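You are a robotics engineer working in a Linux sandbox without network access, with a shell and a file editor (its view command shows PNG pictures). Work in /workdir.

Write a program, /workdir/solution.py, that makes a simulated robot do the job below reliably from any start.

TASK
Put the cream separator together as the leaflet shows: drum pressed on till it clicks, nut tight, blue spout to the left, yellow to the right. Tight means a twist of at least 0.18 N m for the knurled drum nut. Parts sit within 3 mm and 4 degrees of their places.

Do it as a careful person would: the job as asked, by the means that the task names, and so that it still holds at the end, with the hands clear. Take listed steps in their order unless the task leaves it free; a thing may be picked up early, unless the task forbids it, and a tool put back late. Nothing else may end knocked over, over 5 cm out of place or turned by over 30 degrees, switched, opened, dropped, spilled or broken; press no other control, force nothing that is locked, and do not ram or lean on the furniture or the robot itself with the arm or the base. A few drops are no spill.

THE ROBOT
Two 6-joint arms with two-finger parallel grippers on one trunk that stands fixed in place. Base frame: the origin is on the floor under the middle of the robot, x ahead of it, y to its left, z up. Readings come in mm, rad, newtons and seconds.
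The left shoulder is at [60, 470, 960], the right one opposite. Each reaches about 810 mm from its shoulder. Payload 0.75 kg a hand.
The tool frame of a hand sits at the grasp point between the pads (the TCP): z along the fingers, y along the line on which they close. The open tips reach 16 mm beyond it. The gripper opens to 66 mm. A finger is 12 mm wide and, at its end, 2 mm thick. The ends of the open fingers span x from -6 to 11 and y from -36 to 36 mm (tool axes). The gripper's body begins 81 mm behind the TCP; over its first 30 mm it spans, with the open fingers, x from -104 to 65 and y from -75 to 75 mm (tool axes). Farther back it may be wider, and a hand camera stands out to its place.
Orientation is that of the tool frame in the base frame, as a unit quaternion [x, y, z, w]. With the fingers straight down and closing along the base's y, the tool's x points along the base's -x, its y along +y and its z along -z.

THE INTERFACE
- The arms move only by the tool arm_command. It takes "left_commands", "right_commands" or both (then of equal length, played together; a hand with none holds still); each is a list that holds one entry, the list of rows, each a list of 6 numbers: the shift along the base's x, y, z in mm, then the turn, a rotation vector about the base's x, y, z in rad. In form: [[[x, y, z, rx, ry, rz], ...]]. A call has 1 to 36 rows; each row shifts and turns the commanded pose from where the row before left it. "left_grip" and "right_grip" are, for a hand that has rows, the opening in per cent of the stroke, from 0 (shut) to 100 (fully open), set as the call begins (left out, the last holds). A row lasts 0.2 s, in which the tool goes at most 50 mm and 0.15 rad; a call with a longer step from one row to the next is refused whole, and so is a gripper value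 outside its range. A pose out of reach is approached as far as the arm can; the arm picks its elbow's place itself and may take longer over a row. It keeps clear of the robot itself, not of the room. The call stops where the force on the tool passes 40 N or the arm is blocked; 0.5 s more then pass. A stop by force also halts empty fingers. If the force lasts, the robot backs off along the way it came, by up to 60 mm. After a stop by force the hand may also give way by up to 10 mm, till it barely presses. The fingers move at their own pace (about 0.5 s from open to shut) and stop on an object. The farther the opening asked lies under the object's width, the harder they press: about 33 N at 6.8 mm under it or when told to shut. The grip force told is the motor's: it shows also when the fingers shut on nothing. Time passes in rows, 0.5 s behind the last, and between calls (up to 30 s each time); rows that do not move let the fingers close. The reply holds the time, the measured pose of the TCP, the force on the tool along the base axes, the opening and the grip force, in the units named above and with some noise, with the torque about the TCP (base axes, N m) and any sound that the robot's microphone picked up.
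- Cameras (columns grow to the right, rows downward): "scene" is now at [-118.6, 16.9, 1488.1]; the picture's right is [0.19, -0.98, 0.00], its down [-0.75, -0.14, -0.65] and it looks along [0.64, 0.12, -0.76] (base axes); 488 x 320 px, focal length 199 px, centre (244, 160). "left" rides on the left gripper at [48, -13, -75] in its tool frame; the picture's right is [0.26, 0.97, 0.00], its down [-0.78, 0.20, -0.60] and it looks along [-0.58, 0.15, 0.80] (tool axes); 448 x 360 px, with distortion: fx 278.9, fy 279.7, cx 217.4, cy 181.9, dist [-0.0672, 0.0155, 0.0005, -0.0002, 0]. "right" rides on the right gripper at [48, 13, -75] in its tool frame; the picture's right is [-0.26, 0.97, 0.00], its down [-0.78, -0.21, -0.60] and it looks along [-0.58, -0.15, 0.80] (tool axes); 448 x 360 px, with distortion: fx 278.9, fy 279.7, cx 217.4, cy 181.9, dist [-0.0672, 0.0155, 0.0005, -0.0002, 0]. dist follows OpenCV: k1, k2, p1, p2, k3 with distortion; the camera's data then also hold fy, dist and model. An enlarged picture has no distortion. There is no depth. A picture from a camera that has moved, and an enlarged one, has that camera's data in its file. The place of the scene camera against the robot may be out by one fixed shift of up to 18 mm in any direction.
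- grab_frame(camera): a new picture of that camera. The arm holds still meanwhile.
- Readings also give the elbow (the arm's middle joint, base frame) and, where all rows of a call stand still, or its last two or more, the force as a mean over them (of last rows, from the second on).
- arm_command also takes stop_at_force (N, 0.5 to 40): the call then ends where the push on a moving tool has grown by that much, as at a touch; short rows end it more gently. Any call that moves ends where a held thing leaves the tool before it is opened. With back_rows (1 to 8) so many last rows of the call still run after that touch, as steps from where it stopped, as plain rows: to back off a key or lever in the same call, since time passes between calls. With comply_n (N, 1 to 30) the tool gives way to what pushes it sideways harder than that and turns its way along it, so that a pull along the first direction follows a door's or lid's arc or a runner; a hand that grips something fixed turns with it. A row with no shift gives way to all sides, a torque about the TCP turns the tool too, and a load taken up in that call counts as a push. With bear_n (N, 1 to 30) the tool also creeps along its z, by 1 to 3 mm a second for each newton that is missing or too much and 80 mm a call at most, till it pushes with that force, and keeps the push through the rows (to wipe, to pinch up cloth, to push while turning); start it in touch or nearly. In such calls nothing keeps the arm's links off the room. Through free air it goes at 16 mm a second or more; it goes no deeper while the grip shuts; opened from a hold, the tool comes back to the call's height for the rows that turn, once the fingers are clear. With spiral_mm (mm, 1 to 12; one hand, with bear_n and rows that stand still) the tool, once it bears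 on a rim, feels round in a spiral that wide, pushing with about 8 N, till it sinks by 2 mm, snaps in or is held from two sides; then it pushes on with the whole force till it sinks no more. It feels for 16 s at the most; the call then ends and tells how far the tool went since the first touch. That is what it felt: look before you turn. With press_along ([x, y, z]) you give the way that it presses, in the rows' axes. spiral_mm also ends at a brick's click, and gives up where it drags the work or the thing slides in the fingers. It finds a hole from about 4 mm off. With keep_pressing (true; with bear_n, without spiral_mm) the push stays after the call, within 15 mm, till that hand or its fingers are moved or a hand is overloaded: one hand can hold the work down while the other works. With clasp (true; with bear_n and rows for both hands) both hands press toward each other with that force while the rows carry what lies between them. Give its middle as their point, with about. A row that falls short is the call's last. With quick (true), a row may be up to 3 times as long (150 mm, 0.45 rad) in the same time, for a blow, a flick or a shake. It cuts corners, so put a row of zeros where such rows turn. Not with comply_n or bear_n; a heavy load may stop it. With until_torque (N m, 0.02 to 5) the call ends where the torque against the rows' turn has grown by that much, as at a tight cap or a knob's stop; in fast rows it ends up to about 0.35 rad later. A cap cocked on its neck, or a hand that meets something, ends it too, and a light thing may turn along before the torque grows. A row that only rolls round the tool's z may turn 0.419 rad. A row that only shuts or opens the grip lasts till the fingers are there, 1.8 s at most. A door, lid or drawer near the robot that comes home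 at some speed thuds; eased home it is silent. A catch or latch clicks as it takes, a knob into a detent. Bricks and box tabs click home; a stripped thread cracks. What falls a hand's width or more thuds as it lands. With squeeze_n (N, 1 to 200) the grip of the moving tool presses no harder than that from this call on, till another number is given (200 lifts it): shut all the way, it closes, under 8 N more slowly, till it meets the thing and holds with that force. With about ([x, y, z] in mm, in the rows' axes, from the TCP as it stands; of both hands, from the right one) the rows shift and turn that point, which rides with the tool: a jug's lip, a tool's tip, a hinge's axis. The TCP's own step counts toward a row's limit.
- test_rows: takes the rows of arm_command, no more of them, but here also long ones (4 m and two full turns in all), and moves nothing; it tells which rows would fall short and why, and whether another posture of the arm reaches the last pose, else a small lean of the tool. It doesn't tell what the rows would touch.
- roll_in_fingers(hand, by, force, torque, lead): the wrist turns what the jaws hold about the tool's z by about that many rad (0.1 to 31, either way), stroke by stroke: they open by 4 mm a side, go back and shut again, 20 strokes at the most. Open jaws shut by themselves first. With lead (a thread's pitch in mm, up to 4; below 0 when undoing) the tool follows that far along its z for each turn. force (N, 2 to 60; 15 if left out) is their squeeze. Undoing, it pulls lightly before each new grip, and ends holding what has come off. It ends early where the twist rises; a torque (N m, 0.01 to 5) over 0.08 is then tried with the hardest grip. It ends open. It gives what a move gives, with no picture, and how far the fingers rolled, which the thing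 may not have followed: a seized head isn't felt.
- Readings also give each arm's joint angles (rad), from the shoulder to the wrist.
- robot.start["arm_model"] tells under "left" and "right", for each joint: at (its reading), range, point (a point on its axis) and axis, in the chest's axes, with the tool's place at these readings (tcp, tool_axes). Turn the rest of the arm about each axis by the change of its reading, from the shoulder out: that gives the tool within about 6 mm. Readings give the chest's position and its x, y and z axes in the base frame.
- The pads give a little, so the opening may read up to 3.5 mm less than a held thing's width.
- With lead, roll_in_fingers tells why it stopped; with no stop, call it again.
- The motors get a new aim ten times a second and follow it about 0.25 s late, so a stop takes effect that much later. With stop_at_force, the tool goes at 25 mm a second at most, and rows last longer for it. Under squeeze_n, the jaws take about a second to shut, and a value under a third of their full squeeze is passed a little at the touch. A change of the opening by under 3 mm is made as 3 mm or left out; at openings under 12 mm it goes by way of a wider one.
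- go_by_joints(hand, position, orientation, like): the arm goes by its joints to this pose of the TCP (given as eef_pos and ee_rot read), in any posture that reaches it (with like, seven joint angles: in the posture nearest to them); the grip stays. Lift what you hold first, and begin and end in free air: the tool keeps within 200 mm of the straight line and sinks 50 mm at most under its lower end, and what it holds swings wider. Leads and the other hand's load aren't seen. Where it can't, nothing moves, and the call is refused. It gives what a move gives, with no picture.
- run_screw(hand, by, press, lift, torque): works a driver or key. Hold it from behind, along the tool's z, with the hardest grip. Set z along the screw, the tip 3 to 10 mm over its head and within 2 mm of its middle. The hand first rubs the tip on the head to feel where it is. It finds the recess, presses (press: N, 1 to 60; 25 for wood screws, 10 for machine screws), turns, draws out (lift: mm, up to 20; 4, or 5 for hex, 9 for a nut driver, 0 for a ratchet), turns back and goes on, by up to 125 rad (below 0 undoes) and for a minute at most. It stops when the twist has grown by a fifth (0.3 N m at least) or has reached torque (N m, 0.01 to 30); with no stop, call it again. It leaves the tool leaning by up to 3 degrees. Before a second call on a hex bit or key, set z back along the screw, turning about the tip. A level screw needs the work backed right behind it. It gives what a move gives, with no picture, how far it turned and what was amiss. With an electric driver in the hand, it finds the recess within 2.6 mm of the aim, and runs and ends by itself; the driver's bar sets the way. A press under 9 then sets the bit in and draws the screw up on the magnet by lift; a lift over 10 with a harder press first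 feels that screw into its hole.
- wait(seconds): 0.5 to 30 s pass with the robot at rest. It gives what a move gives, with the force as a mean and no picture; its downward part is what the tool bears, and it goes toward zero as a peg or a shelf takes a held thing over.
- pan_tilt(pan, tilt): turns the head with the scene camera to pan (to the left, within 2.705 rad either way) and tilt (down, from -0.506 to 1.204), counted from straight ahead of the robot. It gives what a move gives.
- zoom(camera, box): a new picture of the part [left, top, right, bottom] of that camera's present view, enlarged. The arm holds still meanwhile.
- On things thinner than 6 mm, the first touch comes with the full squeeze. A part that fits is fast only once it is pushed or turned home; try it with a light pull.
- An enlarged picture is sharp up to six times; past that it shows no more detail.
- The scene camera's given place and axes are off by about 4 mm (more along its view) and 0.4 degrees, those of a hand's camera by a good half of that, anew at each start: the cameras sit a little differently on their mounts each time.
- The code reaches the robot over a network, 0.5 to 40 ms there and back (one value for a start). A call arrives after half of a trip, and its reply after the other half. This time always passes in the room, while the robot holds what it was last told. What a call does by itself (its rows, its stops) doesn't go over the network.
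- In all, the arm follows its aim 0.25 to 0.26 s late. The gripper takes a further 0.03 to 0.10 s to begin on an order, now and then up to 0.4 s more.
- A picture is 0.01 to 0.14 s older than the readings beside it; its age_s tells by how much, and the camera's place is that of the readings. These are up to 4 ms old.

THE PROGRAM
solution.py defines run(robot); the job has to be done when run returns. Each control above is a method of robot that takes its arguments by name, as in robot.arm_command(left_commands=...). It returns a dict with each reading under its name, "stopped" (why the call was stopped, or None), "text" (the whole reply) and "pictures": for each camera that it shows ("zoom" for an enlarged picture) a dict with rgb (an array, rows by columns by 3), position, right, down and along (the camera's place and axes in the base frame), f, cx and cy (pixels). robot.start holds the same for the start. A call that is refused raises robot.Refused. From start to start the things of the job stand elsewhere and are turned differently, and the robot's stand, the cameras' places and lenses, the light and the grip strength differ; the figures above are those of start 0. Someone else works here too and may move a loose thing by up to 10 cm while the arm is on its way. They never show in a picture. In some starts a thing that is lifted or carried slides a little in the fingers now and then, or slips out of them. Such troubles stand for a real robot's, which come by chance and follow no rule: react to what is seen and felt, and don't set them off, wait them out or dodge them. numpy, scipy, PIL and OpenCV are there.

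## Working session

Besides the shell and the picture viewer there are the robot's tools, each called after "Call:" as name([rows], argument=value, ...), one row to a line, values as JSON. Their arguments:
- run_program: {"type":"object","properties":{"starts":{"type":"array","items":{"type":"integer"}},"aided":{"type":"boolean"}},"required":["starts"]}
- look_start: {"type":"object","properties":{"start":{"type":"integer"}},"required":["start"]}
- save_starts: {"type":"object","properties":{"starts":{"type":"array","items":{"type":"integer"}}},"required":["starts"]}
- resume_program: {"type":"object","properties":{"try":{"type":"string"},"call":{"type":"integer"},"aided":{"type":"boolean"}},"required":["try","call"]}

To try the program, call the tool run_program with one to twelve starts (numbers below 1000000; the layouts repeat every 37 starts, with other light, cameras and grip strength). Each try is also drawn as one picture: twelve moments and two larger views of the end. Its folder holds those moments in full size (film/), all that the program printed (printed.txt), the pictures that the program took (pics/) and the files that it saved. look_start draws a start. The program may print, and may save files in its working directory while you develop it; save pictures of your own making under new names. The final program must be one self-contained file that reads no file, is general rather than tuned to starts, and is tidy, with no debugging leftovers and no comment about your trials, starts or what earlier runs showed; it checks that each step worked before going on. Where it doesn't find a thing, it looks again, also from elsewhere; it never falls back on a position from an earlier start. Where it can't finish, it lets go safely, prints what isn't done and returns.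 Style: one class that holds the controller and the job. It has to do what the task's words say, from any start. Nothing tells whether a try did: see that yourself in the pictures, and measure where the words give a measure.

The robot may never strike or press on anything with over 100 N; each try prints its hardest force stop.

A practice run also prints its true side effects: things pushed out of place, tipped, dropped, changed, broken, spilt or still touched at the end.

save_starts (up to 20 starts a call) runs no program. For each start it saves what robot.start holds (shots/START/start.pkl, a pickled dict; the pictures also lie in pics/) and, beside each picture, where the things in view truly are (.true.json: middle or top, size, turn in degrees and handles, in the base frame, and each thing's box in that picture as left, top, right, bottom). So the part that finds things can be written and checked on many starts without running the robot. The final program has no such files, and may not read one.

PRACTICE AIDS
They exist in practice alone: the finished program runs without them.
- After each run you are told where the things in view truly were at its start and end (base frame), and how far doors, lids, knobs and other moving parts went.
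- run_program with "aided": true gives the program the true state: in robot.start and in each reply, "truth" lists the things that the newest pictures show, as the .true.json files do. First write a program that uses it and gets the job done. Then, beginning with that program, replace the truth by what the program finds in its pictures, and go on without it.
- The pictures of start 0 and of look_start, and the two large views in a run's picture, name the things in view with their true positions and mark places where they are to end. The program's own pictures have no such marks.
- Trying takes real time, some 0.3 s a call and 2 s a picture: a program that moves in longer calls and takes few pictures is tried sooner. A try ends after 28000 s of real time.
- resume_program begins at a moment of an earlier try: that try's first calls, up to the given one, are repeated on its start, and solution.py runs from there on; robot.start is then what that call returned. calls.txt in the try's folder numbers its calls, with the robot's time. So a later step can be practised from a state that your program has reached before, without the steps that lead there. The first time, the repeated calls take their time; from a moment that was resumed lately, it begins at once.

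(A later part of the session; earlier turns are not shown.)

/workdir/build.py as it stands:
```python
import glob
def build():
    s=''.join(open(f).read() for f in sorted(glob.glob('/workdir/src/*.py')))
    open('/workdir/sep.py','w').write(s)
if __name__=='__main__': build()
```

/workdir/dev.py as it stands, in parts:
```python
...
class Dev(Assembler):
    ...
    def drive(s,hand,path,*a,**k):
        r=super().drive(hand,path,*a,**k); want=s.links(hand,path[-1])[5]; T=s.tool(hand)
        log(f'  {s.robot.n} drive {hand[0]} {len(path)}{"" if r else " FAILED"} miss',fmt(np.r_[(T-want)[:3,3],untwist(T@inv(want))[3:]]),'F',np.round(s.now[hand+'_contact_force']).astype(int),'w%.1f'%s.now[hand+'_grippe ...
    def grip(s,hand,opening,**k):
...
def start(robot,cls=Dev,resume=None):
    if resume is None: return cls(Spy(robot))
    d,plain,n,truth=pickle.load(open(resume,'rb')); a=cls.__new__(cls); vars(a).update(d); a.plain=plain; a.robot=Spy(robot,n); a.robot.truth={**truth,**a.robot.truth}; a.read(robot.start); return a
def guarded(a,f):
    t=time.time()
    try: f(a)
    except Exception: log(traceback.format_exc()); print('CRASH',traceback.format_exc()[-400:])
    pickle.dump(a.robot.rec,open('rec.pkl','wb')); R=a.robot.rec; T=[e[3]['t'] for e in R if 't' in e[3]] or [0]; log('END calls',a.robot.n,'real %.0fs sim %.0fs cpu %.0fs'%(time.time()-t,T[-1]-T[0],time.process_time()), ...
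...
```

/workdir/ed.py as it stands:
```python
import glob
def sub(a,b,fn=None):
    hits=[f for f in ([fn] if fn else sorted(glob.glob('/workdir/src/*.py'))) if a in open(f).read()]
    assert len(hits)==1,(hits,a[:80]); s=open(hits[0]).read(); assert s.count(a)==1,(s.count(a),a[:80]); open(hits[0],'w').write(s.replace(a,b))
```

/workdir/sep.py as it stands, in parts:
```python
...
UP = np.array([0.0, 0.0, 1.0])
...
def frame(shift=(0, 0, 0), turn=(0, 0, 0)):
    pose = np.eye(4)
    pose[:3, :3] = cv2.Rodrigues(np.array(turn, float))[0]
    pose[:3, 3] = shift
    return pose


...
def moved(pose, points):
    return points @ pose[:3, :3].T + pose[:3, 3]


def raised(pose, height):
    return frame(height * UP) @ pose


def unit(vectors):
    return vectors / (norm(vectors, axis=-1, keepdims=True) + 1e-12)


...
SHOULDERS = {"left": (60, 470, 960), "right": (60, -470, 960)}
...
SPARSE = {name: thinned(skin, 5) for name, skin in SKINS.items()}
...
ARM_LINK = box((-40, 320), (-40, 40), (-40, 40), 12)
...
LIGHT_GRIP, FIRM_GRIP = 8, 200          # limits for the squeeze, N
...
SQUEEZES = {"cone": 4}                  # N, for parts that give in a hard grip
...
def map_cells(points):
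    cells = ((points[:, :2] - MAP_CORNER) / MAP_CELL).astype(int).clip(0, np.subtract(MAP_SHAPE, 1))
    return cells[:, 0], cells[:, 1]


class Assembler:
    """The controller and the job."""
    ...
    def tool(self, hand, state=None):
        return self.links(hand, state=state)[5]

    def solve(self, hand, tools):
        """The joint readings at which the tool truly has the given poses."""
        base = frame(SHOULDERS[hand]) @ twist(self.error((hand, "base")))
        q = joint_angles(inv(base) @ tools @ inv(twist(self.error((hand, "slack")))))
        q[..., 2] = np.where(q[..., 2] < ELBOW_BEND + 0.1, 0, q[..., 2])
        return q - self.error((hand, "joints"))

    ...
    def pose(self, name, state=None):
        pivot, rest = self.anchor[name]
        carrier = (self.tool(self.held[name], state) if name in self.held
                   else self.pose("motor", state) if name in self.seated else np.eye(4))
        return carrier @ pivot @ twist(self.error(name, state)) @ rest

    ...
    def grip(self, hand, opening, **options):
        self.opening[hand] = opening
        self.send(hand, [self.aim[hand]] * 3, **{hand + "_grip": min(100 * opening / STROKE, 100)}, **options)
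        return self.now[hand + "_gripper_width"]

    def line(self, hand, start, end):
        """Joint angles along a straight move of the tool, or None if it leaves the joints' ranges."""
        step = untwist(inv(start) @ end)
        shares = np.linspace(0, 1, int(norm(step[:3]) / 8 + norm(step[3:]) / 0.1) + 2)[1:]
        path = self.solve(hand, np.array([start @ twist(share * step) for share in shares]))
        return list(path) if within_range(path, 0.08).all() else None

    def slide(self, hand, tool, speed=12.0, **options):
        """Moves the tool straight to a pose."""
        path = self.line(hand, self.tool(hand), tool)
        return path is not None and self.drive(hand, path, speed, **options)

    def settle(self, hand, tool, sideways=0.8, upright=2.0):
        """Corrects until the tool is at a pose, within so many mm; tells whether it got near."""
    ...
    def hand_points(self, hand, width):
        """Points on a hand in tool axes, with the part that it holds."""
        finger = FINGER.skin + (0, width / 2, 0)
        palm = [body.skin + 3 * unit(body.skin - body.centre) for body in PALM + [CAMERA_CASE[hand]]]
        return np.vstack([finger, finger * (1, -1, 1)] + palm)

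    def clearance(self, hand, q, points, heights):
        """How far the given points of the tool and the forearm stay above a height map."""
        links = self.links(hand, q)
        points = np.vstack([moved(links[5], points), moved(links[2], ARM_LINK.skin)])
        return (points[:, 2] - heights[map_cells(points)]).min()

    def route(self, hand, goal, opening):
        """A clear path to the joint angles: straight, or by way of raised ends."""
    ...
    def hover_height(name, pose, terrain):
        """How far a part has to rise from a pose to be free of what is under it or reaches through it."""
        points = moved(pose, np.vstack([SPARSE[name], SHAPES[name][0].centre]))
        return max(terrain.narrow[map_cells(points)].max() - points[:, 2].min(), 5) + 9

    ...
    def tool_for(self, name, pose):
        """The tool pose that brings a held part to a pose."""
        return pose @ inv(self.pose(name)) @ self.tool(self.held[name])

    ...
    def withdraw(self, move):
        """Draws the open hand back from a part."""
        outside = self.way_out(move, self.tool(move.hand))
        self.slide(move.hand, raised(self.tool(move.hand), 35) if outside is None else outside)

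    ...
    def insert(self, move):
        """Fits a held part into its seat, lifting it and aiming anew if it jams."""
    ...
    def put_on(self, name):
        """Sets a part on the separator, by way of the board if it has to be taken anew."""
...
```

View /workdir/v/m.png

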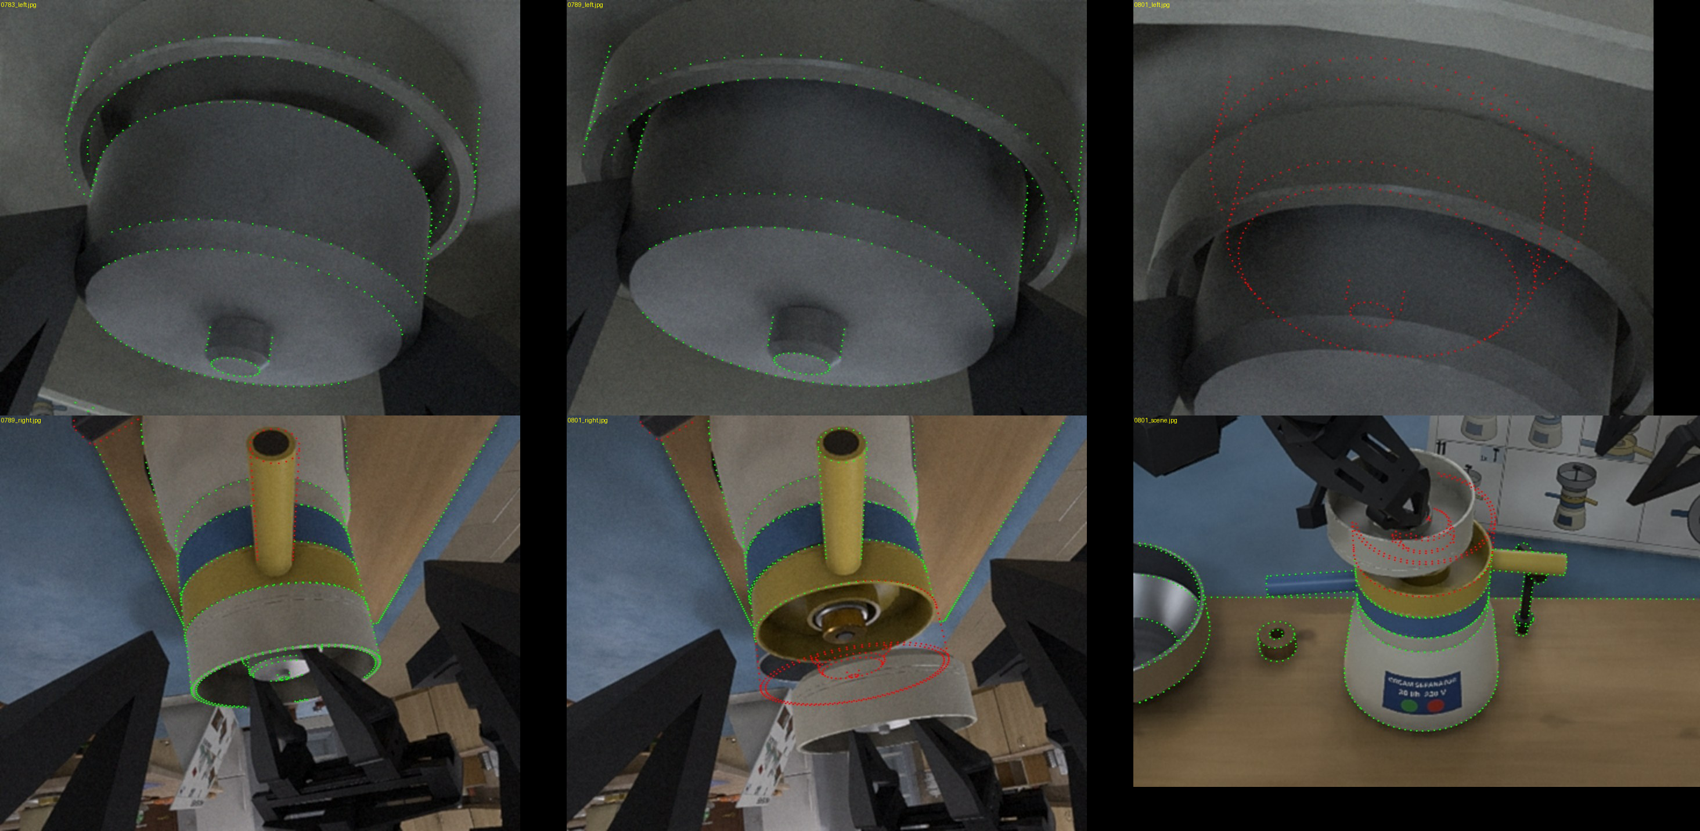

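```bash
cd /workdir && grep -n -B14 -A12 "827 TRAVEL False" runs/040_start44/log.txt | head -50 | cut -c1-190; cat t23.py | head -40; ls runs/040_start44/ov | grep -E "^08[2-5].*pkl" | tr '\n' ' '; ls runs/040_start44/*.pkl
```

```text
636-  815 drive l 3 miss [0.1 -0.2 -0.4|0.2 -0.2 -0.2] F [3 0 1] w65.9 
637-  816 grip r 64 -> 64.1 f0.2
638-  817 drive r 30 miss [-0.3 0.4 7.1|0.5 -0.1 0.3] F [-5 -6  1] w64.1 
639- 0818 match stopper q0.90/0.66 R:sto90/28,sto66/92 (-43.9 182.3 0.0 tilt 0.3 0.0 yaw 119.3) err[ 0.4 -0.6  0.1] tt0
640-  819 drive r 5 miss [-0.6 1.0 4.8|0.6 -0.2 0.3] F [-6 -8  1] w64.1 
641- 0820 match stopper q0.89/0.68 R:sto89/33,sto68/94 (-44.2 182.0 0.1 tilt 0.3 -0.0 yaw 119.4) err[ 0.1 -1.   0.2] tt0
642-  821 drive r 3 miss [-0.3 0.7 3.4|0.3 -0.1 -0.1] F [-7 -8  0] w64.1 
643- 0822 match stopper q0.96/0.58 R:sto96/35,sto58/98 (-44.6 181.8 0.2 tilt 0.4 -0.0 yaw 119.4) err[-0.2 -1.2  0.3] tt0
644-  823 drive r 1 miss [-1.3 -1.0 -1.3|-0.6 0.5 -0.1] F [-7 -8  0] w64.1 
645-  824 drive r 1 miss [-0.3 -0.2 -0.4|-0.2 0.1 0.1] F [ 3  2 -2] w64.1 
646-  825 grip r 0 -> 42.8 f32.8
647-  826 drive r 2 miss [0.5 0.6 -1.3|0.1 -0.2 0.2] F [ 0  0 -3] w42.8 
648- 0827 match stopper q0.99/0.81 R:sto99/37,sto81/60 (-44.5 182.5 13.7 tilt 1.0 -0.2 yaw 119.6) err[-1.6 -1.7 -0.2] tt1
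649-  route right False 0.1s
650: 827 TRAVEL False
651-  route right False 0.1s
652: 827 TRAVEL False
653- 827 BRING False
654-  route right False 0.0s
655: 827 TRAVEL False
656-  route right False 0.0s
657: 827 TRAVEL False
658- 827 PUT_BACK None
659-  828 grip r 64 -> 63.7 f0.1
660-  829 drive r 6 miss [1.7 0.6 2.5|0.4 -0.3 -0.0] F [ 6  8 -1] w63.7 
661- 0832 match stopper q0.39/0.06 S:sto32/43 L: R:sto55/20,sto6/82 (-44.3 182.0 13.7 tilt 0.9 -0.1 yaw 119.6) err[-1.5 -2.1 13.8] tt0
662- 0832b match stopper q0.64/0.04 S:sto70/45 L: R:sto46/17,sto4/84 (-43.5 183.8 3.8 tilt 3.4 0.2 yaw 119.4) err[ 1.5 -0.   3.8] tt0
663-TRANSFER stopper False 
664-TRUE stopper [-42.  184.   -0.1] yaw -61.0 tilt 0 foot [  0. 104.] motor [566.0, -125.0, 820.0] -90.0
665- 838 ASTRAY ['stopper'] []
666-  840 drive r 33 miss [1.8 -1.0 -0.9|-0.2 0.2 -0.2] F [-4  1 -3] w63.7 
667- 846 ASTRAY ['stopper'] []
668- 846 find stopper 1.3 6s (-41.0 184.1 -0.0 tilt 0.0 -0.0 yaw 119.5) err[1.  0.1 0.1] tt0
669-PLAN stopper right w44 tilt 50->50 final True cost 1.7 0.3s
import sys,pickle; sys.path.insert(0,'/workdir')
from dev import *
import glob
for run in ('036_start62','036_start51','036_start53','036_start57','035_start54'):
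    fs=sorted(glob.glob(f'runs/{run}/ck_sto*.pkl')+glob.glob(f'runs/{run}/ck_flo*.pkl'),key=lambda f:int(f.split('_')[-1][3:-4]))
    d,plain,n,truth=pickle.load(open(fs[-1],'rb')); a=Assembler.__new__(Assembler); vars(a).update(d); a.plain=plain
    for nm in STACK:
        if nm not in a.seated: a.assume(nm,a.seat(nm),RESTING); a.count_as_seated(nm)
    a.q={h:PARKED[h] for h in SIDE}
    for nm in ('blue spout','yellow spout','bowl','stopper'):
        m=a.plan(nm,np.inf); print(run,a.pose('motor')[:2,3].round(),nm,m and (m.hand,round(m.cost,1),np.degrees(np.arccos(-(m.goal@m.hold)[2,2])).round(),a.solve(m.hand,m.goal@m.hold).round(2)))
0820.pkl 0822.pkl 0827.pkl 0832.pkl 0832b.pkl 0849.pkl 0851.pkl 0851b.pkl 0853.pkl 0856.pkl runs/040_start44/ck_blu470.pkl
runs/040_start44/ck_blu499.pkl
runs/040_start44/ck_bow726.pkl
runs/040_start44/ck_bow756.pkl
runs/040_start44/ck_cha595.pkl
runs/040_start44/ck_con121.pkl
runs/040_start44/ck_cov175.pkl
runs/040_start44/ck_dru68.pkl
runs/040_start44/ck_flo645.pkl
runs/040_start44/ck_flo674.pkl
runs/040_start44/ck_nut222.pkl
runs/040_start44/ck_right.pkl
runs/040_start44/ck_sto30.pkl
runs/040_start44/ck_sto813.pkl
runs/040_start44/ck_sto846.pkl
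runs/040_start44/ck_sto867.pkl
runs/040_start44/ck_tighten.pkl
runs/040_start44/ck_yel546.pkl
runs/040_start44/rec.pkl
```

```bash
cd /workdir && cat > t24.py <<'EOF'
import sys,pickle; sys.path.insert(0,'/workdir')
from dev import *
def load(f):
    pre,pics,name=pickle.load(open(f,'rb')); d=pickle.loads(pre); a=Assembler.__new__(Assembler); vars(a).update(d); return a
a=load(sys.argv[1]); hand=a.move.hand; name=a.move.name
terrain=a.terrain(hand); q=a.q[hand]; print('q',q)
hp=a.hand_points(hand,a.now[hand+'_gripper_width']); sp=moved(inv(a.tool(hand))@a.pose(name),SPARSE[name]); points=np.vstack([hp,sp])
def rep(q):
    links=a.links(hand,q); out=[]
    for lab,P in (('hand',moved(links[5],hp)),('part',moved(links[5],sp)),('arm',moved(links[2],ARM_LINK.skin))):
        for H in (terrain.narrow,terrain.wide):
            c=P[:,2]-H[map_cells(P)]; i=c.argmin(); out.append(f'{lab} {c[i]:.0f}@{P[i].round().astype(int)}')
    return ' '.join(out)
print(rep(q)); tool=a.links(hand,q)[5]; homeward=unit(np.r_[SHOULDERS[hand][:2]-tool[:2,3],0])
for rise,back in ((0,0),(25,0),(50,0),(50,40),(90,0),(90,50),(90,110),(140,0),(140,70),(140,150),(200,0),(200,100),(200,200),(270,120),(30,100)):
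    path=a.line(hand,tool,frame(rise*UP+back*homeward)@tool)
    print(rise,back,None if path is None else (round(min(a.clearance(hand,p,points,terrain.narrow) for p in path)),rep(path[-1])))
EOF
OMP_NUM_THREADS=1 python t24.py runs/040_start44/ov/0827.pkl
```

```text
q [ 0.93  0.96  0.84 -0.52  0.68  0.75]
hand 100@[518  40 859] hand -136@[484 -43 918] part 13@[503  56 772] part 2@[503  56 772] arm 192@[ 183 -220 1043] arm 173@[ 203 -193 1035]
0 0 (13, 'hand 100@[518  40 859] hand -136@[484 -43 918] part 13@[503  56 772] part 2@[503  56 772] arm 192@[ 183 -220 1043] arm 173@[ 203 -193 1035]')
25 0 (19, 'hand 125@[518  40 884] hand -111@[484 -43 943] part 38@[503  56 797] part 27@[503  56 797] arm 200@[ 182 -221 1051] arm 183@[ 203 -193 1045]')
50 0 (20, 'hand 150@[518  40 909] hand -86@[484 -43 968] part 63@[503  56 822] part 52@[503  56 822] arm 207@[ 182 -221 1058] arm 192@[ 203 -193 1054]')
50 40 (-84, 'hand -60@[467 -69 983] hand -86@[458 -74 968] part 63@[478  25 822] part 52@[478  25 822] arm 241@[ 186 -215 1092] arm 224@[ 199 -197 1086]')
90 0 (20, 'hand 190@[518  40 949] hand -46@[ 484  -43 1008] part 103@[503  56 862] part 92@[503  56 862] arm 211@[ 189 -294 1062] arm 199@[ 199 -302 1061]')
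90 50 (-79, 'hand -17@[ 464  -75 1026] hand -46@[ 452  -81 1008] part 103@[471  17 862] part 92@[471  17 862] arm 262@[ 185 -214 1113] arm 246@[ 199 -196 1108]')
90 110 (-95, 'hand 190@[447 -44 949] hand 179@[447 -44 949] part 103@[433 -29 862] part 92@[433 -29 862] arm 272@[ 189 -206 1123] arm 253@[ 201 -188 1115]')
140 0 None
140 70 (-69, 'hand 41@[ 461  -84 1084] hand 17@[ 447  -85 1071] part 153@[458   2 912] part 142@[458   2 912] arm 289@[ 187 -211 1140] arm 275@[ 201 -193 1137]')
140 150 (-88, 'hand 240@[421 -75 999] hand 229@[421 -75 999] part 153@[407 -59 912] part 142@[407 -59 912] arm 297@[ 189 -202 1148] arm 280@[ 202 -183 1142]')
200 0 None
200 100 (-71, 'hand 300@[ 454  -37 1059] hand 90@[ 442 -107 1144] part 213@[439 -21 972] part 202@[439 -21 972] arm 324@[ 147 -387 1175] arm 313@[ 147 -387 1175]')
200 200 (-93, 'hand 300@[ 389 -113 1059] hand 289@[ 389 -113 1059] part 213@[375 -98 972] part 202@[375 -98 972] arm 335@[ 186 -201 1186] arm 321@[ 203 -185 1183]')
270 120 (-73, 'hand 370@[ 441  -52 1129] hand 359@[ 441  -52 1129] part 283@[ 426  -36 1042] part 272@[ 426  -36 1042] arm 325@[ 144 -390 1176] arm 314@[ 144 -390 1176]')
30 100 (-103, 'hand 130@[454 -37 889] hand -80@[ 442 -107  974] part 43@[439 -21 802] part 32@[439 -21 802] arm 239@[ 191 -204 1090] arm 217@[ 203 -187 1079]')
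```

```bash
cd /workdir && cat > /tmp/e8.py <<'EOF'
from ed import sub
sub('''            floor = min(0, self.clearance(hand, q, points, terrain.narrow)) - 0.5
            for rise, back in ((0, 0), (25, 0), (50, 0), (50, 40), (90, 0), (90, 50), (90, 110), (140, 0),
                               (140, 70), (140, 150), (200, 0), (200, 100), (200, 200), (270, 120), (30, 100)):
                path = self.line(hand, tool, frame(rise * UP + back * homeward) @ tool)
                if (path is not None and self.clearance(hand, path[-1], points, terrain.wide) > 0
                        and all(self.clearance(hand, p, points, terrain.narrow) > floor for p in path)):
                    yield rise + back, path
''','''            floor = min(0, self.clearance(hand, q, points, terrain.narrow)) - 0.5
            for rise, back in EXITS:
                for aside in (0, 25, -25, 70, -70):
                    path = self.line(hand, tool, frame(rise * UP + back * homeward + aside * np.cross(UP, homeward))
                                     @ tool)
                    if (path is not None and self.clearance(hand, path[-1], points, terrain.wide) > 0
                            and all(self.clearance(hand, p, points, terrain.narrow) > floor for p in path)):
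                        yield rise + back + 4 * abs(aside), path
                        break
''')
sub('''        """A clear path to the joint angles: straight, or by way of raised ends."""
        terrain''','''        """A clear path to the joint angles: straight, or by way of raised ends."""
        if abs(goal - self.q[hand]).max() < 0.02:
            return [goal]
        terrain''')
sub('''MAP_CORNER, MAP_CELL, MAP_SHAPE =''','''# Ways out of a narrow place: how far up, and how far back toward the shoulder.
EXITS = ((0, 0), (25, 0), (50, 0), (50, 40), (90, 0), (90, 50), (90, 110), (140, 0), (140, 70), (140, 150), (200, 0),
         (200, 100), (200, 200), (270, 120), (30, 100))
MAP_CORNER, MAP_CELL, MAP_SHAPE =''')
sub('''        if self.grip(hand, opening, squeeze_n=FIRM_GRIP) < opening - 5:
            self.grip(hand, move.kind.width + 1)
            self.slide(hand, raised(self.tool(hand), 6))
            self.grip(hand, opening)
        self.withdraw(move)''','''        for _ in range(3):
            if self.grip(hand, opening, squeeze_n=FIRM_GRIP) > opening - 4:
                break
            self.grip(hand, 0, squeeze_n=SQUEEZES.get(name, FIRM_GRIP))     # the fingertips are caught under a rim
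            self.settle(hand, raised(self.tool(hand), 3.5), 2.0, 1.0)
        self.withdraw(move)''')
EOF
PYTHONPATH=. python /tmp/e8.py && python build.py && cat >> t24.py <<'EOF'
import time; t=time.time(); m=a.move
rise=a.hover_height(name,m.goal,a.terrain(without=name)); r=a.route(hand,a.solve(hand,a.tool_for(name,raised(m.goal,rise))),43); print(r and len(r),time.time()-t)
if r: print(np.array([a.links(hand,q)[5][:3,3] for q in r]).round()[::3])
rise=a.hover_height(name,m.start,a.terrain(without=name)); g=a.solve(hand,a.tool_for(name,raised(m.start,rise))); print(g-a.q[hand]); r=a.route(hand,g,43); print(r and len(r),time.time()-t)
EOF
OMP_NUM_THREADS=1 python t24.py runs/040_start44/ov/0827.pkl | tail -22;  OMP_NUM_THREADS=1 python t24.py runs/040_start44/ov/0856.pkl | tail -22
```

```text
30 100 (-103, 'hand 130@[454 -37 889] hand -80@[ 442 -107  974] part 43@[439 -21 802] part 32@[439 -21 802] arm 239@[ 191 -204 1090] arm 217@[ 203 -187 1079]')
52 0.361799955368042
[[ 499.   56.  883.]
 [ 491.   50.  905.]
 [ 484.   44.  926.]
 [ 476.   38.  947.]
 [ 468.   32.  969.]
 [ 461.   26.  990.]
 [ 453.   20. 1011.]
 [ 446.   14. 1032.]
 [ 438.    8. 1054.]
 [ 430.    2. 1075.]
 [ 423.   -4. 1096.]
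 [ 415.  -10. 1118.]
 [ 408.  -16. 1139.]
 [ 505. -151. 1181.]
 [ 514. -144. 1160.]
 [ 524. -137. 1140.]
 [ 533. -130. 1119.]
 [ 542. -124. 1098.]]
[ 0.   -0.    0.    0.    0.01  0.  ]
1 0.38185906410217285
55 0.4047064781188965
[[ 501.   58.  880.]
 [ 497.   61.  903.]
 [ 494.   63.  927.]
 [ 491.   66.  950.]
 [ 488.   69.  973.]
 [ 485.   72.  997.]
 [ 379. -241. 1298.]
 [ 393. -231. 1281.]
 [ 406. -221. 1264.]
 [ 420. -211. 1248.]
 [ 433. -202. 1231.]
 [ 447. -192. 1214.]
 [ 460. -182. 1198.]
 [ 474. -172. 1181.]
 [ 487. -163. 1164.]
 [ 501. -153. 1148.]
 [ 514. -143. 1131.]
 [ 528. -133. 1114.]
 [ 542. -124. 1098.]]
[ 0.   -0.   -0.01  0.01  0.   -0.01]
1 0.42507219314575195
```

```bash
cd /workdir && grep -B22 -A3 '!359' runs/040_start45/log.txt | cut -c1-190; grep -B12 -A6 '!344' runs/040_start47/log.txt | cut -c1-190; for s in 41 43 44 45 47 48; do echo $s $(grep -c STROKE runs/040_start$s/log.txt) None: $(grep -c "STROKE.*None" runs/040_start$s/log.txt) firm $(grep "STROKE (range" runs/040_start$s/log.txt | awk '{print $6"/"$7"/"$9}' | tr '\n' ' '); done
```

```text
  340 grip r 0 -> 28.3 f8.6
  341 drive r 17 miss [0.6 1.7 -3.6|0.2 0.6 -1.0] F [-5 -7  0] w27.8 {'push': 0, 'learn': False}
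  342 grip r 46 -> 45.8 f0.1
STROKE ((0, 17), 8, 0) 0.1 h170.6 rel 311 z934 motor [515.0, -25.0] -90 helper [ 0  2 18] [  7.1  40.8 129.1]
  343 drive r 18 miss [-0.2 -0.2 -0.0|-0.0 -0.0 -0.0] F [-9 -4 -1] w45.8 
 0344 match nut q0.66 R:dru48,nut66/114 (0.9 -0.1 170.2 tilt 0.3 0.1) err[ 1.  -0.1  0.2] tt0
  345 grip r 0 -> 28.1 f6.9
  346 drive r 17 miss [1.8 2.3 -0.7|0.4 0.2 -0.7] F [-3 -5  1] w27.8 {'push': 0, 'learn': False}
  347 grip r 46 -> 45.8 f0.1
STROKE ((0, 17), 8, 0) 0.06 h170.2 rel 223 z934 motor [515.0, -25.0] -90 helper [ 0  0 19] [  7.2  40.8 129.1]
  348 drive r 18 miss [-0.8 -0.5 0.3|-0.0 -0.2 -0.0] F [-10  -6  -1] w45.8 
 0349 match nut q0.66 R:dru46,nut66/114 (1.0 -0.0 169.8 tilt 0.3 0.1) err[ 1.  -0.  -0.2] tt0
  350 grip r 0 -> 28.3 f8.5
  351 drive r 17 miss [2.2 2.6 -0.9|0.6 0.3 -0.8] F [-4 -5  0] w27.8 {'push': 0, 'learn': False}
  352 grip r 46 -> 45.8 f0.0
STROKE ((0, 17), 8, 0) 0.06 h169.8 rel 133 z933 motor [515.0, -25.0] -90 helper [ 0  2 19] [  7.2  40.8 129.1]
  353 drive r 18 miss [-0.9 -0.6 -1.7|-0.1 0.4 -0.2] F [-10  -6  -2] w45.8 
 0354 match nut q0.68 R:dru46,nut68/114 (1.0 -0.0 169.3 tilt 0.2 0.1) err[ 1.  -0.   0.3] tt0
  355 drive r 1 miss [-1.4 -0.6 -1.6|-0.0 0.3 0.3] F [-10  -5   0] w45.8 
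  356 drive r 1 miss [0.4 0.0 -10.8|-0.5 0.8 -0.3] F [9 5 0] w45.8 
  357 drive r 2 miss [-0.0 -0.2 -1.5|0.0 -0.0 0.3] F [ 1  1 -2] w45.8 
  358 grip r 0 -> 27.6 f6.4
   !359 arm_command stopped in row 14 (right hand): the held thing left the tool; the commanded pose is now the measured one stopped in row 14 (right hand): the held thing left the tool; the
  359 drive r 17 FAILED miss [6.8 3.8 8.9|1.3 -0.2 7.6] F [0 1 1] w0.0 {'push': 0, 'learn': False}
  360 grip r 46 -> 45.6 f0.1
STROKE ((0, 17), 8, 0) None h169.3 rel 77 z933 motor [515.0, -25.0] -90 helper [-2  1  0] [  6.9  40.9 129.5]
  333 drive r 1 miss [-0.8 -0.9 -1.4|-0.1 0.3 0.1] F [-10  -6  -1] w45.8 
  334 drive r 1 miss [-0.0 -0.3 -0.1|-0.1 0.0 0.2] F [-8 -6  0] w45.8 
  335 grip r 0 -> 28.6 f8.5
  336 drive r 15 miss [1.9 2.3 1.7|0.3 0.2 -0.7] F [-2 -4  0] w27.7 {'push': 0, 'learn': False}
  337 grip r 46 -> 45.8 f0.1
STROKE ((0, 15), 8, 0) 0.08 h171.1 rel 194 z935 motor [516.0, -26.0] -90 helper [-1  3 19] [  4.2  40.8 130.9]
  338 drive r 16 miss [-0.8 -1.3 -0.6|0.1 0.2 -0.2] F [-9 -5 -1] w45.8 
 0339 match nut q0.67 R:dru46,nut67/133 (0.3 -0.2 170.8 tilt 0.3 0.5) err[ 0.3 -0.1 -0.2] tt0
  340 drive r 1 miss [1.0 -1.0 -0.7|-0.5 0.2 -0.0] F [-6 -4  0] w45.8 
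  341 drive r 1 miss [1.1 -0.5 -3.1|-0.2 0.2 -0.0] F [11  6  0] w45.8 
  342 drive r 1 miss [-0.1 -0.2 -3.7|-0.2 -0.1 0.1] F [ 3  4 -1] w45.8 
  343 drive r 1 miss [0.1 0.1 0.7|-0.0 0.1 -0.1] F [ 0  0 -3] w45.8 
   !344 arm_command stopped in row 1 (right hand): the held thing left the tool; the commanded pose is now the measured one stopped in row 1 (right hand): the held thing left the tool; the c
  344 grip r 0 -> 14.1 f0.0
  345 grip r 46 -> 46.0 f0.0
STROKE ((0, 15), 8, 0) None h170.8 rel 195 z935 motor [516.0, -26.0] -90 helper [0 0 0] [  4.1  40.4 130.8]
  346 drive r 9 miss [-1.6 0.9 -5.2|0.4 0.5 0.2] F [ 6  5 -1] w46.0 
  347 drive r 6 miss [-0.3 0.7 -2.4|0.5 0.3 -0.1] F [5 4 0] w46.0 
  348 drive l 6 miss [1.4 1.2 -2.5|-0.0 -0.2 -0.1] F [3 0 2] w65.7 
41 42 None: 3 firm 2)/0.14/rel 2)/0.13/rel 2)/0.12/rel 2)/0.14/rel 2)/0.11/rel 2)/0.45/rel 2)/0.44/rel
43 39 None: 0 firm 2)/0.12/rel 2)/0.1/rel 2)/0.14/rel 2)/0.11/rel 2)/0.11/rel 2)/0.38/rel 2)/0.32/rel
44 29 None: 0 firm 2)/0.17/rel 2)/0.15/rel 2)/0.22/rel 2)/0.46/rel 2)/0.48/rel
45 35 None: 1 firm 2)/0.16/rel 2)/0.17/rel 2)/0.14/rel 2)/0.11/rel 2)/0.36/rel 2)/0.38/rel
47 39 None: 2 firm 2)/0.15/rel 2)/0.15/rel 2)/0.15/rel 2)/0.11/rel 2)/0.5/rel 2)/0.53/rel
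48 29 None: 0 firm 2)/0.13/rel 2)/0.06/rel 2)/0.08/rel 2)/0.34/rel 2)/0.39/rel
```

```bash
cd /workdir && cat > solution.py <<'EOF'
import sys; sys.path.insert(0,'/workdir')
from dev import *
def job(a):
    for n in ('float','bowl'): a.put_on(n)
def run(robot):
    if robot.start['t']>5: guarded(start(robot,resume='/workdir/runs/040_start47/ck_flo759.pkl'),job)
    else: guarded(start(robot),lambda a:a.run())
EOF
(while true; do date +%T; free -m | sed -n 2p; pgrep -fc python; sleep 120; done > /tmp/mem.log 2>&1 &)
```

```text
(no output)
```

Call:
run_program(starts=[50,52,55,60,63,64,65,66,67,69], aided=true)

```text
start 50: the program ran to its end; ended at 991 s after 927 calls; force stops 0; side effects: none; picture: runs/041_start50/film.png
truly, at the start (base frame, mm): dividing cone middle [350.0, -62.0, 775.0], turned -90.0 degrees; drum cover middle [373.0, -180.0, 780.0], turned 39.0 degrees; skim milk spout middle [555.0, -265.0, 774.0], turned 0.0 degrees; cream spout middle [350.0, -352.0, 774.0], turned -34.0 degrees; float chamber middle [370.0, 147.0, 779.0], turned -90.0 degrees; milk float middle [474.0, 128.0, 769.0], turned -157.0 degrees; separator bowl middle [582.0, 278.0, 800.0], turned -4.0 degrees; milk stopper middle [554.0, 91.0, 810.0], turned -157.0 degrees; separator drum middle [310.0, 30.0, 792.0], turned 45.0 degrees; knurled drum nut middle [456.0, -135.0, 764.0], turned -49.0 degrees; separator motor middle [515.0, -25.0, 820.0], turned -90.0 degrees; dairy board middle [465.0, -25.0, 764.0], turned -90.0 degrees
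truly, at the end (base frame, mm): skim milk spout middle [515.0, 15.0, 886.0], turned 180.0 degrees; cream spout middle [513.0, -59.0, 912.0], turned -1.0 degrees; float chamber middle [514.0, -26.0, 943.0], turned -128.0 degrees; separator bowl middle [514.0, -26.0, 1000.0], turned 27.0 degrees; milk stopper middle [514.0, -26.0, 1018.0], turned -90.0 degrees; scrap tray middle [435.0, 645.0, 764.0], turned -90.0 degrees; brass thumb nut middle [340.0, 780.0, 758.0], turned -90.0 degrees
The separator is put together.

start 52: the program ran to its end; ended at 1025 s after 933 calls; force stops 0; side effects: none; picture: runs/041_start52/film.png
truly, at the start (base frame, mm): dividing cone middle [339.0, -61.0, 775.0], turned 79.0 degrees; drum cover middle [350.0, -148.0, 780.0], turned -90.0 degrees; skim milk spout middle [555.0, -265.0, 774.0], turned 0.0 degrees; cream spout middle [390.0, -312.0, 774.0], turned 180.0 degrees; float chamber middle [337.0, 148.0, 779.0], turned 128.0 degrees; milk float middle [308.0, 350.0, 769.0], turned -22.0 degrees; separator bowl middle [576.0, 244.0, 800.0], turned -65.0 degrees; milk stopper middle [641.0, 48.0, 802.0], turned -10.0 degrees; separator drum middle [327.0, 15.0, 792.0], turned 174.0 degrees; knurled drum nut middle [440.0, -150.0, 764.0], turned -90.0 degrees; separator motor middle [515.0, -25.0, 820.0], turned -90.0 degrees; dairy board middle [465.0, -25.0, 764.0], turned -90.0 degrees
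truly, at the end (base frame, mm): skim milk spout middle [515.0, 16.0, 886.0], turned -180.0 degrees; cream spout middle [515.0, -58.0, 912.0], turned 1.0 degrees; float chamber middle [516.0, -24.0, 943.0], turned 101.0 degrees; separator bowl middle [515.0, -25.0, 1000.0], turned -45.0 degrees; milk stopper middle [515.0, -25.0, 1018.0], turned 90.0 degrees; scrap tray middle [435.0, 645.0, 764.0], turned -90.0 degrees; brass thumb nut middle [340.0, 780.0, 758.0], turned -90.0 degrees
The separator is put together.

start 55: the program ran to its end; ended at 1017 s after 926 calls; force stops 0; side effects: none; picture: runs/041_start55/film.png
truly, at the start (base frame, mm): dividing cone middle [314.0, -107.0, 775.0], turned 136.0 degrees; drum cover middle [359.0, -192.0, 780.0], turned 178.0 degrees; skim milk spout middle [555.0, -265.0, 774.0], turned 0.0 degrees; cream spout middle [354.0, -341.0, 774.0], turned -65.0 degrees; float chamber middle [370.0, 147.0, 779.0], turned -90.0 degrees; milk float middle [391.0, 292.0, 769.0], turned 29.0 degrees; separator bowl middle [609.0, 269.0, 800.0], turned 33.0 degrees; milk stopper middle [623.0, 103.0, 810.0], turned 103.0 degrees; separator drum middle [350.0, 25.0, 792.0], turned -90.0 degrees; knurled drum nut middle [452.0, -200.0, 764.0], turned 172.0 degrees; separator motor middle [515.0, -25.0, 820.0], turned -90.0 degrees; dairy board middle [465.0, -25.0, 764.0], turned -90.0 degrees
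truly, at the end (base frame, mm): skim milk spout middle [515.0, 15.0, 886.0], turned -180.0 degrees; cream spout middle [515.0, -57.0, 912.0], turned 0.0 degrees; float chamber middle [516.0, -24.0, 943.0], turned -92.0 degrees; separator bowl middle [516.0, -24.0, 1000.0], turned 54.0 degrees; milk stopper middle [515.0, -24.0, 1018.0], turned 90.0 degrees; scrap tray middle [435.0, 645.0, 764.0], turned -90.0 degrees; brass thumb nut middle [340.0, 780.0, 758.0], turned -90.0 degrees
The separator is put together.

start 60: the program ran to its end; ended at 993 s after 906 calls; force stops 0; side effects: none; picture: runs/041_start60/film.png
truly, at the start (base frame, mm): dividing cone middle [350.0, -62.0, 775.0], turned -90.0 degrees; drum cover middle [367.0, -173.0, 780.0], turned -57.0 degrees; skim milk spout middle [555.0, -265.0, 774.0], turned 0.0 degrees; cream spout middle [354.0, -341.0, 774.0], turned -6.0 degrees; float chamber middle [370.0, 147.0, 779.0], turned -90.0 degrees; milk float middle [345.0, 319.0, 769.0], turned -141.0 degrees; separator bowl middle [551.0, 262.0, 800.0], turned -173.0 degrees; milk stopper middle [647.0, 113.0, 802.0], turned 44.0 degrees; separator drum middle [350.0, 25.0, 792.0], turned -90.0 degrees; knurled drum nut middle [451.0, -141.0, 764.0], turned 7.0 degrees; separator motor middle [515.0, -25.0, 820.0], turned -90.0 degrees; dairy board middle [465.0, -25.0, 764.0], turned -90.0 degrees
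truly, at the end (base frame, mm): skim milk spout middle [516.0, 15.0, 886.0], turned 178.0 degrees; cream spout middle [514.0, -58.0, 912.0], turned -1.0 degrees; float chamber middle [514.0, -23.0, 943.0], turned -110.0 degrees; separator bowl middle [514.0, -23.0, 1000.0], turned -143.0 degrees; milk stopper middle [514.0, -24.0, 1018.0], turned 90.0 degrees; scrap tray middle [435.0, 645.0, 764.0], turned -90.0 degrees; brass thumb nut middle [340.0, 780.0, 758.0], turned -90.0 degrees
The separator is put together.

start 63: the program ran to its end; ended at 999 s after 869 calls; force stops 0; side effects: none; picture: runs/041_start63/film.png
truly, at the start (base frame, mm): dividing cone middle [357.0, -55.0, 775.0], turned -66.0 degrees; drum cover middle [344.0, -206.0, 780.0], turned 69.0 degrees; skim milk spout middle [555.0, -265.0, 774.0], turned 0.0 degrees; cream spout middle [384.0, -358.0, 774.0], turned -9.0 degrees; float chamber middle [370.0, 147.0, 779.0], turned -90.0 degrees; milk float middle [331.0, 301.0, 769.0], turned -33.0 degrees; separator bowl middle [530.0, 273.0, 800.0], turned -90.0 degrees; milk stopper middle [625.0, 124.0, 810.0], turned 18.0 degrees; separator drum middle [311.0, 34.0, 792.0], turned -171.0 degrees; knurled drum nut middle [464.0, -192.0, 764.0], turned 173.0 degrees; separator motor middle [515.0, -25.0, 820.0], turned -90.0 degrees; dairy board middle [465.0, -25.0, 764.0], turned -90.0 degrees
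truly, at the end (base frame, mm): skim milk spout middle [515.0, 16.0, 886.0], turned 180.0 degrees; cream spout middle [514.0, -57.0, 912.0], turned 0.0 degrees; float chamber middle [514.0, -25.0, 943.0], turned -110.0 degrees; separator bowl middle [515.0, -26.0, 1000.0], turned 161.0 degrees; milk stopper middle [515.0, -26.0, 1018.0], turned 90.0 degrees; scrap tray middle [435.0, 645.0, 764.0], turned -90.0 degrees; brass thumb nut middle [340.0, 780.0, 758.0], turned -90.0 degrees
The separator is put together.

start 64: the program ran to its end; ended at 1007 s after 904 calls; force stops 0; side effects: none; picture: runs/041_start64/film.png
truly, at the start (base frame, mm): dividing cone middle [392.0, 85.0, 775.0], turned -106.0 degrees; drum cover middle [350.0, -148.0, 780.0], turned -90.0 degrees; skim milk spout middle [555.0, -265.0, 774.0], turned 0.0 degrees; cream spout middle [374.0, -300.0, 774.0], turned -36.0 degrees; float chamber middle [341.0, 222.0, 779.0], turned 159.0 degrees; milk float middle [352.0, 362.0, 769.0], turned 118.0 degrees; separator bowl middle [530.0, 273.0, 800.0], turned -90.0 degrees; milk stopper middle [646.0, 53.0, 802.0], turned -77.0 degrees; separator drum middle [306.0, 29.0, 792.0], turned -94.0 degrees; knurled drum nut middle [440.0, -150.0, 764.0], turned -90.0 degrees; separator motor middle [515.0, -25.0, 820.0], turned -90.0 degrees; dairy board middle [465.0, -25.0, 764.0], turned -90.0 degrees
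truly, at the end (base frame, mm): skim milk spout middle [514.0, 16.0, 886.0], turned -180.0 degrees; cream spout middle [515.0, -58.0, 912.0], turned 1.0 degrees; float chamber middle [514.0, -26.0, 943.0], turned -60.0 degrees; separator bowl middle [515.0, -24.0, 1000.0], turned -60.0 degrees; milk stopper middle [514.0, -25.0, 1018.0], turned -90.0 degrees; scrap tray middle [435.0, 645.0, 764.0], turned -90.0 degrees; brass thumb nut middle [340.0, 780.0, 758.0], turned -90.0 degrees
The separator is put together.

start 65: the program ran to its end; ended at 1346 s after 1309 calls; force stops 0; side effects: none; picture: runs/041_start65/film.png
truly, at the start (base frame, mm): dividing cone middle [338.0, -110.0, 773.0], turned -69.0 degrees; drum cover middle [358.0, -202.0, 780.0], turned 74.0 degrees; skim milk spout middle [605.0, -315.0, 774.0], turned 0.0 degrees; cream spout middle [440.0, -362.0, 774.0], turned -180.0 degrees; float chamber middle [388.0, 95.0, 779.0], turned -1.0 degrees; milk float middle [366.0, 269.0, 769.0], turned -23.0 degrees; separator bowl middle [580.0, 223.0, 800.0], turned -90.0 degrees; milk stopper middle [578.0, 61.0, 810.0], turned -135.0 degrees; separator drum middle [400.0, -25.0, 792.0], turned -90.0 degrees; knurled drum nut middle [490.0, -227.0, 764.0], turned -24.0 degrees; separator motor middle [565.0, -75.0, 820.0], turned -90.0 degrees; dairy board middle [515.0, -75.0, 764.0], turned -90.0 degrees
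truly, at the end (base frame, mm): skim milk spout middle [565.0, -34.0, 886.0], turned 180.0 degrees; cream spout middle [566.0, -108.0, 912.0], turned 1.0 degrees; float chamber middle [565.0, -74.0, 943.0], turned -35.0 degrees; separator bowl middle [565.0, -73.0, 1000.0], turned -144.0 degrees; milk stopper middle [565.0, -73.0, 1018.0], turned -74.0 degrees; scrap tray middle [485.0, 595.0, 764.0], turned -90.0 degrees; brass thumb nut middle [390.0, 730.0, 758.0], turned -90.0 degrees
The separator is put together.

start 66: the program ran to its end; ended at 952 s after 814 calls; force stops 0; side effects: none; picture: runs/041_start66/film.png
truly, at the start (base frame, mm): dividing cone middle [300.0, -112.0, 775.0], turned -90.0 degrees; drum cover middle [300.0, -198.0, 780.0], turned -90.0 degrees; skim milk spout middle [505.0, -315.0, 774.0], turned 0.0 degrees; cream spout middle [340.0, -362.0, 774.0], turned 180.0 degrees; float chamber middle [320.0, 97.0, 779.0], turned -90.0 degrees; milk float middle [313.0, 307.0, 769.0], turned -76.0 degrees; separator bowl middle [480.0, 223.0, 800.0], turned -90.0 degrees; milk stopper middle [575.0, 98.0, 810.0], turned 16.0 degrees; separator drum middle [300.0, -25.0, 792.0], turned -90.0 degrees; knurled drum nut middle [364.0, -218.0, 764.0], turned -177.0 degrees; separator motor middle [465.0, -75.0, 820.0], turned -90.0 degrees; dairy board middle [415.0, -75.0, 764.0], turned -90.0 degrees
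truly, at the end (base frame, mm): skim milk spout middle [465.0, -36.0, 886.0], turned -180.0 degrees; cream spout middle [465.0, -110.0, 912.0], turned 1.0 degrees; float chamber middle [465.0, -76.0, 943.0], turned -100.0 degrees; separator bowl middle [466.0, -76.0, 1000.0], turned -59.0 degrees; milk stopper middle [632.0, 135.0, 759.0], turned -72.0 degrees; scrap tray middle [385.0, 595.0, 764.0], turned -90.0 degrees; brass thumb nut middle [290.0, 730.0, 758.0], turned -90.0 degrees
Not done: no hand can bring the stopper to its place. Still loose: stopper.

start 67: the program ran to its end; ended at 1138 s after 948 calls; force stops 0; side effects: sep float is still touched; picture: runs/041_start67/film.png
truly, at the start (base frame, mm): dividing cone middle [350.0, -162.0, 775.0], turned -90.0 degrees; drum cover middle [350.0, -248.0, 780.0], turned -90.0 degrees; skim milk spout middle [555.0, -365.0, 774.0], turned 0.0 degrees; cream spout middle [363.0, -397.0, 774.0], turned 17.0 degrees; float chamber middle [370.0, 47.0, 779.0], turned -90.0 degrees; milk float middle [413.0, 244.0, 769.0], turned 54.0 degrees; separator bowl middle [614.0, 162.0, 800.0], turned -177.0 degrees; milk stopper middle [641.0, 13.0, 802.0], turned 16.0 degrees; separator drum middle [288.0, -75.0, 791.0], turned -55.0 degrees; knurled drum nut middle [440.0, -250.0, 764.0], turned -90.0 degrees; separator motor middle [515.0, -125.0, 820.0], turned -90.0 degrees; dairy board middle [465.0, -125.0, 764.0], turned -90.0 degrees
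truly, at the end (base frame, mm): skim milk spout middle [515.0, -84.0, 886.0], turned -180.0 degrees; cream spout middle [517.0, -157.0, 912.0], turned 1.0 degrees; float chamber middle [517.0, -124.0, 943.0], turned -96.0 degrees; milk float middle [265.0, 524.0, 1084.0], turned -19.0 degrees; separator bowl middle [549.0, 255.0, 800.0], turned -158.0 degrees; milk stopper middle [641.0, 13.0, 802.0], turned 16.0 degrees; scrap tray middle [435.0, 545.0, 764.0], turned -90.0 degrees; brass thumb nut middle [340.0, 680.0, 758.0], turned -90.0 degrees; roller guard middle [340.0, 768.0, 754.0], turned -90.0 degrees
Not done: the bowl could not be seated. Still loose: bowl, stopper.

start 69: the program ran to its end; ended at 1107 s after 940 calls; force stops 0; side effects: none; picture: runs/041_start69/film.png
truly, at the start (base frame, mm): dividing cone middle [350.0, -12.0, 775.0], turned -90.0 degrees; drum cover middle [313.0, -104.0, 780.0], turned -111.0 degrees; skim milk spout middle [555.0, -215.0, 774.0], turned 0.0 degrees; cream spout middle [373.0, -291.0, 774.0], turned -96.0 degrees; float chamber middle [370.0, 197.0, 779.0], turned -90.0 degrees; milk float middle [335.0, 390.0, 769.0], turned -23.0 degrees; separator bowl middle [629.0, 291.0, 800.0], turned -94.0 degrees; milk stopper middle [606.0, 151.0, 810.0], turned 13.0 degrees; separator drum middle [350.0, 75.0, 792.0], turned -90.0 degrees; knurled drum nut middle [417.0, -127.0, 764.0], turned 100.0 degrees; separator motor middle [515.0, 25.0, 820.0], turned -90.0 degrees; dairy board middle [465.0, 25.0, 764.0], turned -90.0 degrees
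truly, at the end (base frame, mm): skim milk spout middle [516.0, 67.0, 886.0], turned 178.0 degrees; cream spout middle [515.0, -6.0, 912.0], turned 0.0 degrees; float chamber middle [515.0, 27.0, 943.0], turned -28.0 degrees; separator bowl middle [515.0, 27.0, 1000.0], turned -93.0 degrees; milk stopper middle [515.0, 27.0, 1018.0], turned 91.0 degrees; scrap tray middle [435.0, 695.0, 764.0], turned -90.0 degrees
The separator is put together.
```

Call:
resume_program(try="040_start47", call=760, aided=true)

```text
start 47: the program ran to its end; ended at 1061 s after 125 calls; force stops 0; side effects: none; picture: runs/042_start47/film.png
truly, at the start (base frame, mm): dividing cone middle [350.0, -62.0, 775.0], turned -90.0 degrees; drum cover middle [374.0, -140.0, 780.0], turned -171.0 degrees; skim milk spout middle [555.0, -265.0, 774.0], turned 0.0 degrees; cream spout middle [390.0, -312.0, 774.0], turned 180.0 degrees; float chamber middle [329.0, 162.0, 779.0], turned -85.0 degrees; milk float middle [340.0, 367.0, 769.0], turned -27.0 degrees; separator bowl middle [530.0, 273.0, 800.0], turned -90.0 degrees; milk stopper middle [579.0, -132.0, 810.0], turned -154.0 degrees; separator drum middle [301.0, 25.0, 792.0], turned 102.0 degrees; knurled drum nut middle [450.0, -173.0, 764.0], turned -157.0 degrees; separator motor middle [515.0, -25.0, 820.0], turned -90.0 degrees; dairy board middle [465.0, -25.0, 764.0], turned -90.0 degrees
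truly, at the end (base frame, mm): skim milk spout middle [517.0, 14.0, 886.0], turned -180.0 degrees; cream spout middle [517.0, -60.0, 912.0], turned 0.0 degrees; float chamber middle [516.0, -26.0, 943.0], turned -125.0 degrees; separator bowl middle [516.0, -26.0, 1000.0], turned 161.0 degrees; milk stopper middle [580.0, -133.0, 810.0], turned -154.0 degrees; separator motor middle [517.0, -27.0, 820.0], turned -90.0 degrees; dairy board middle [466.0, -26.0, 764.0], turned -90.0 degrees; cream separator leaflet middle [816.0, -251.0, 883.0], turned -101.0 degrees
```

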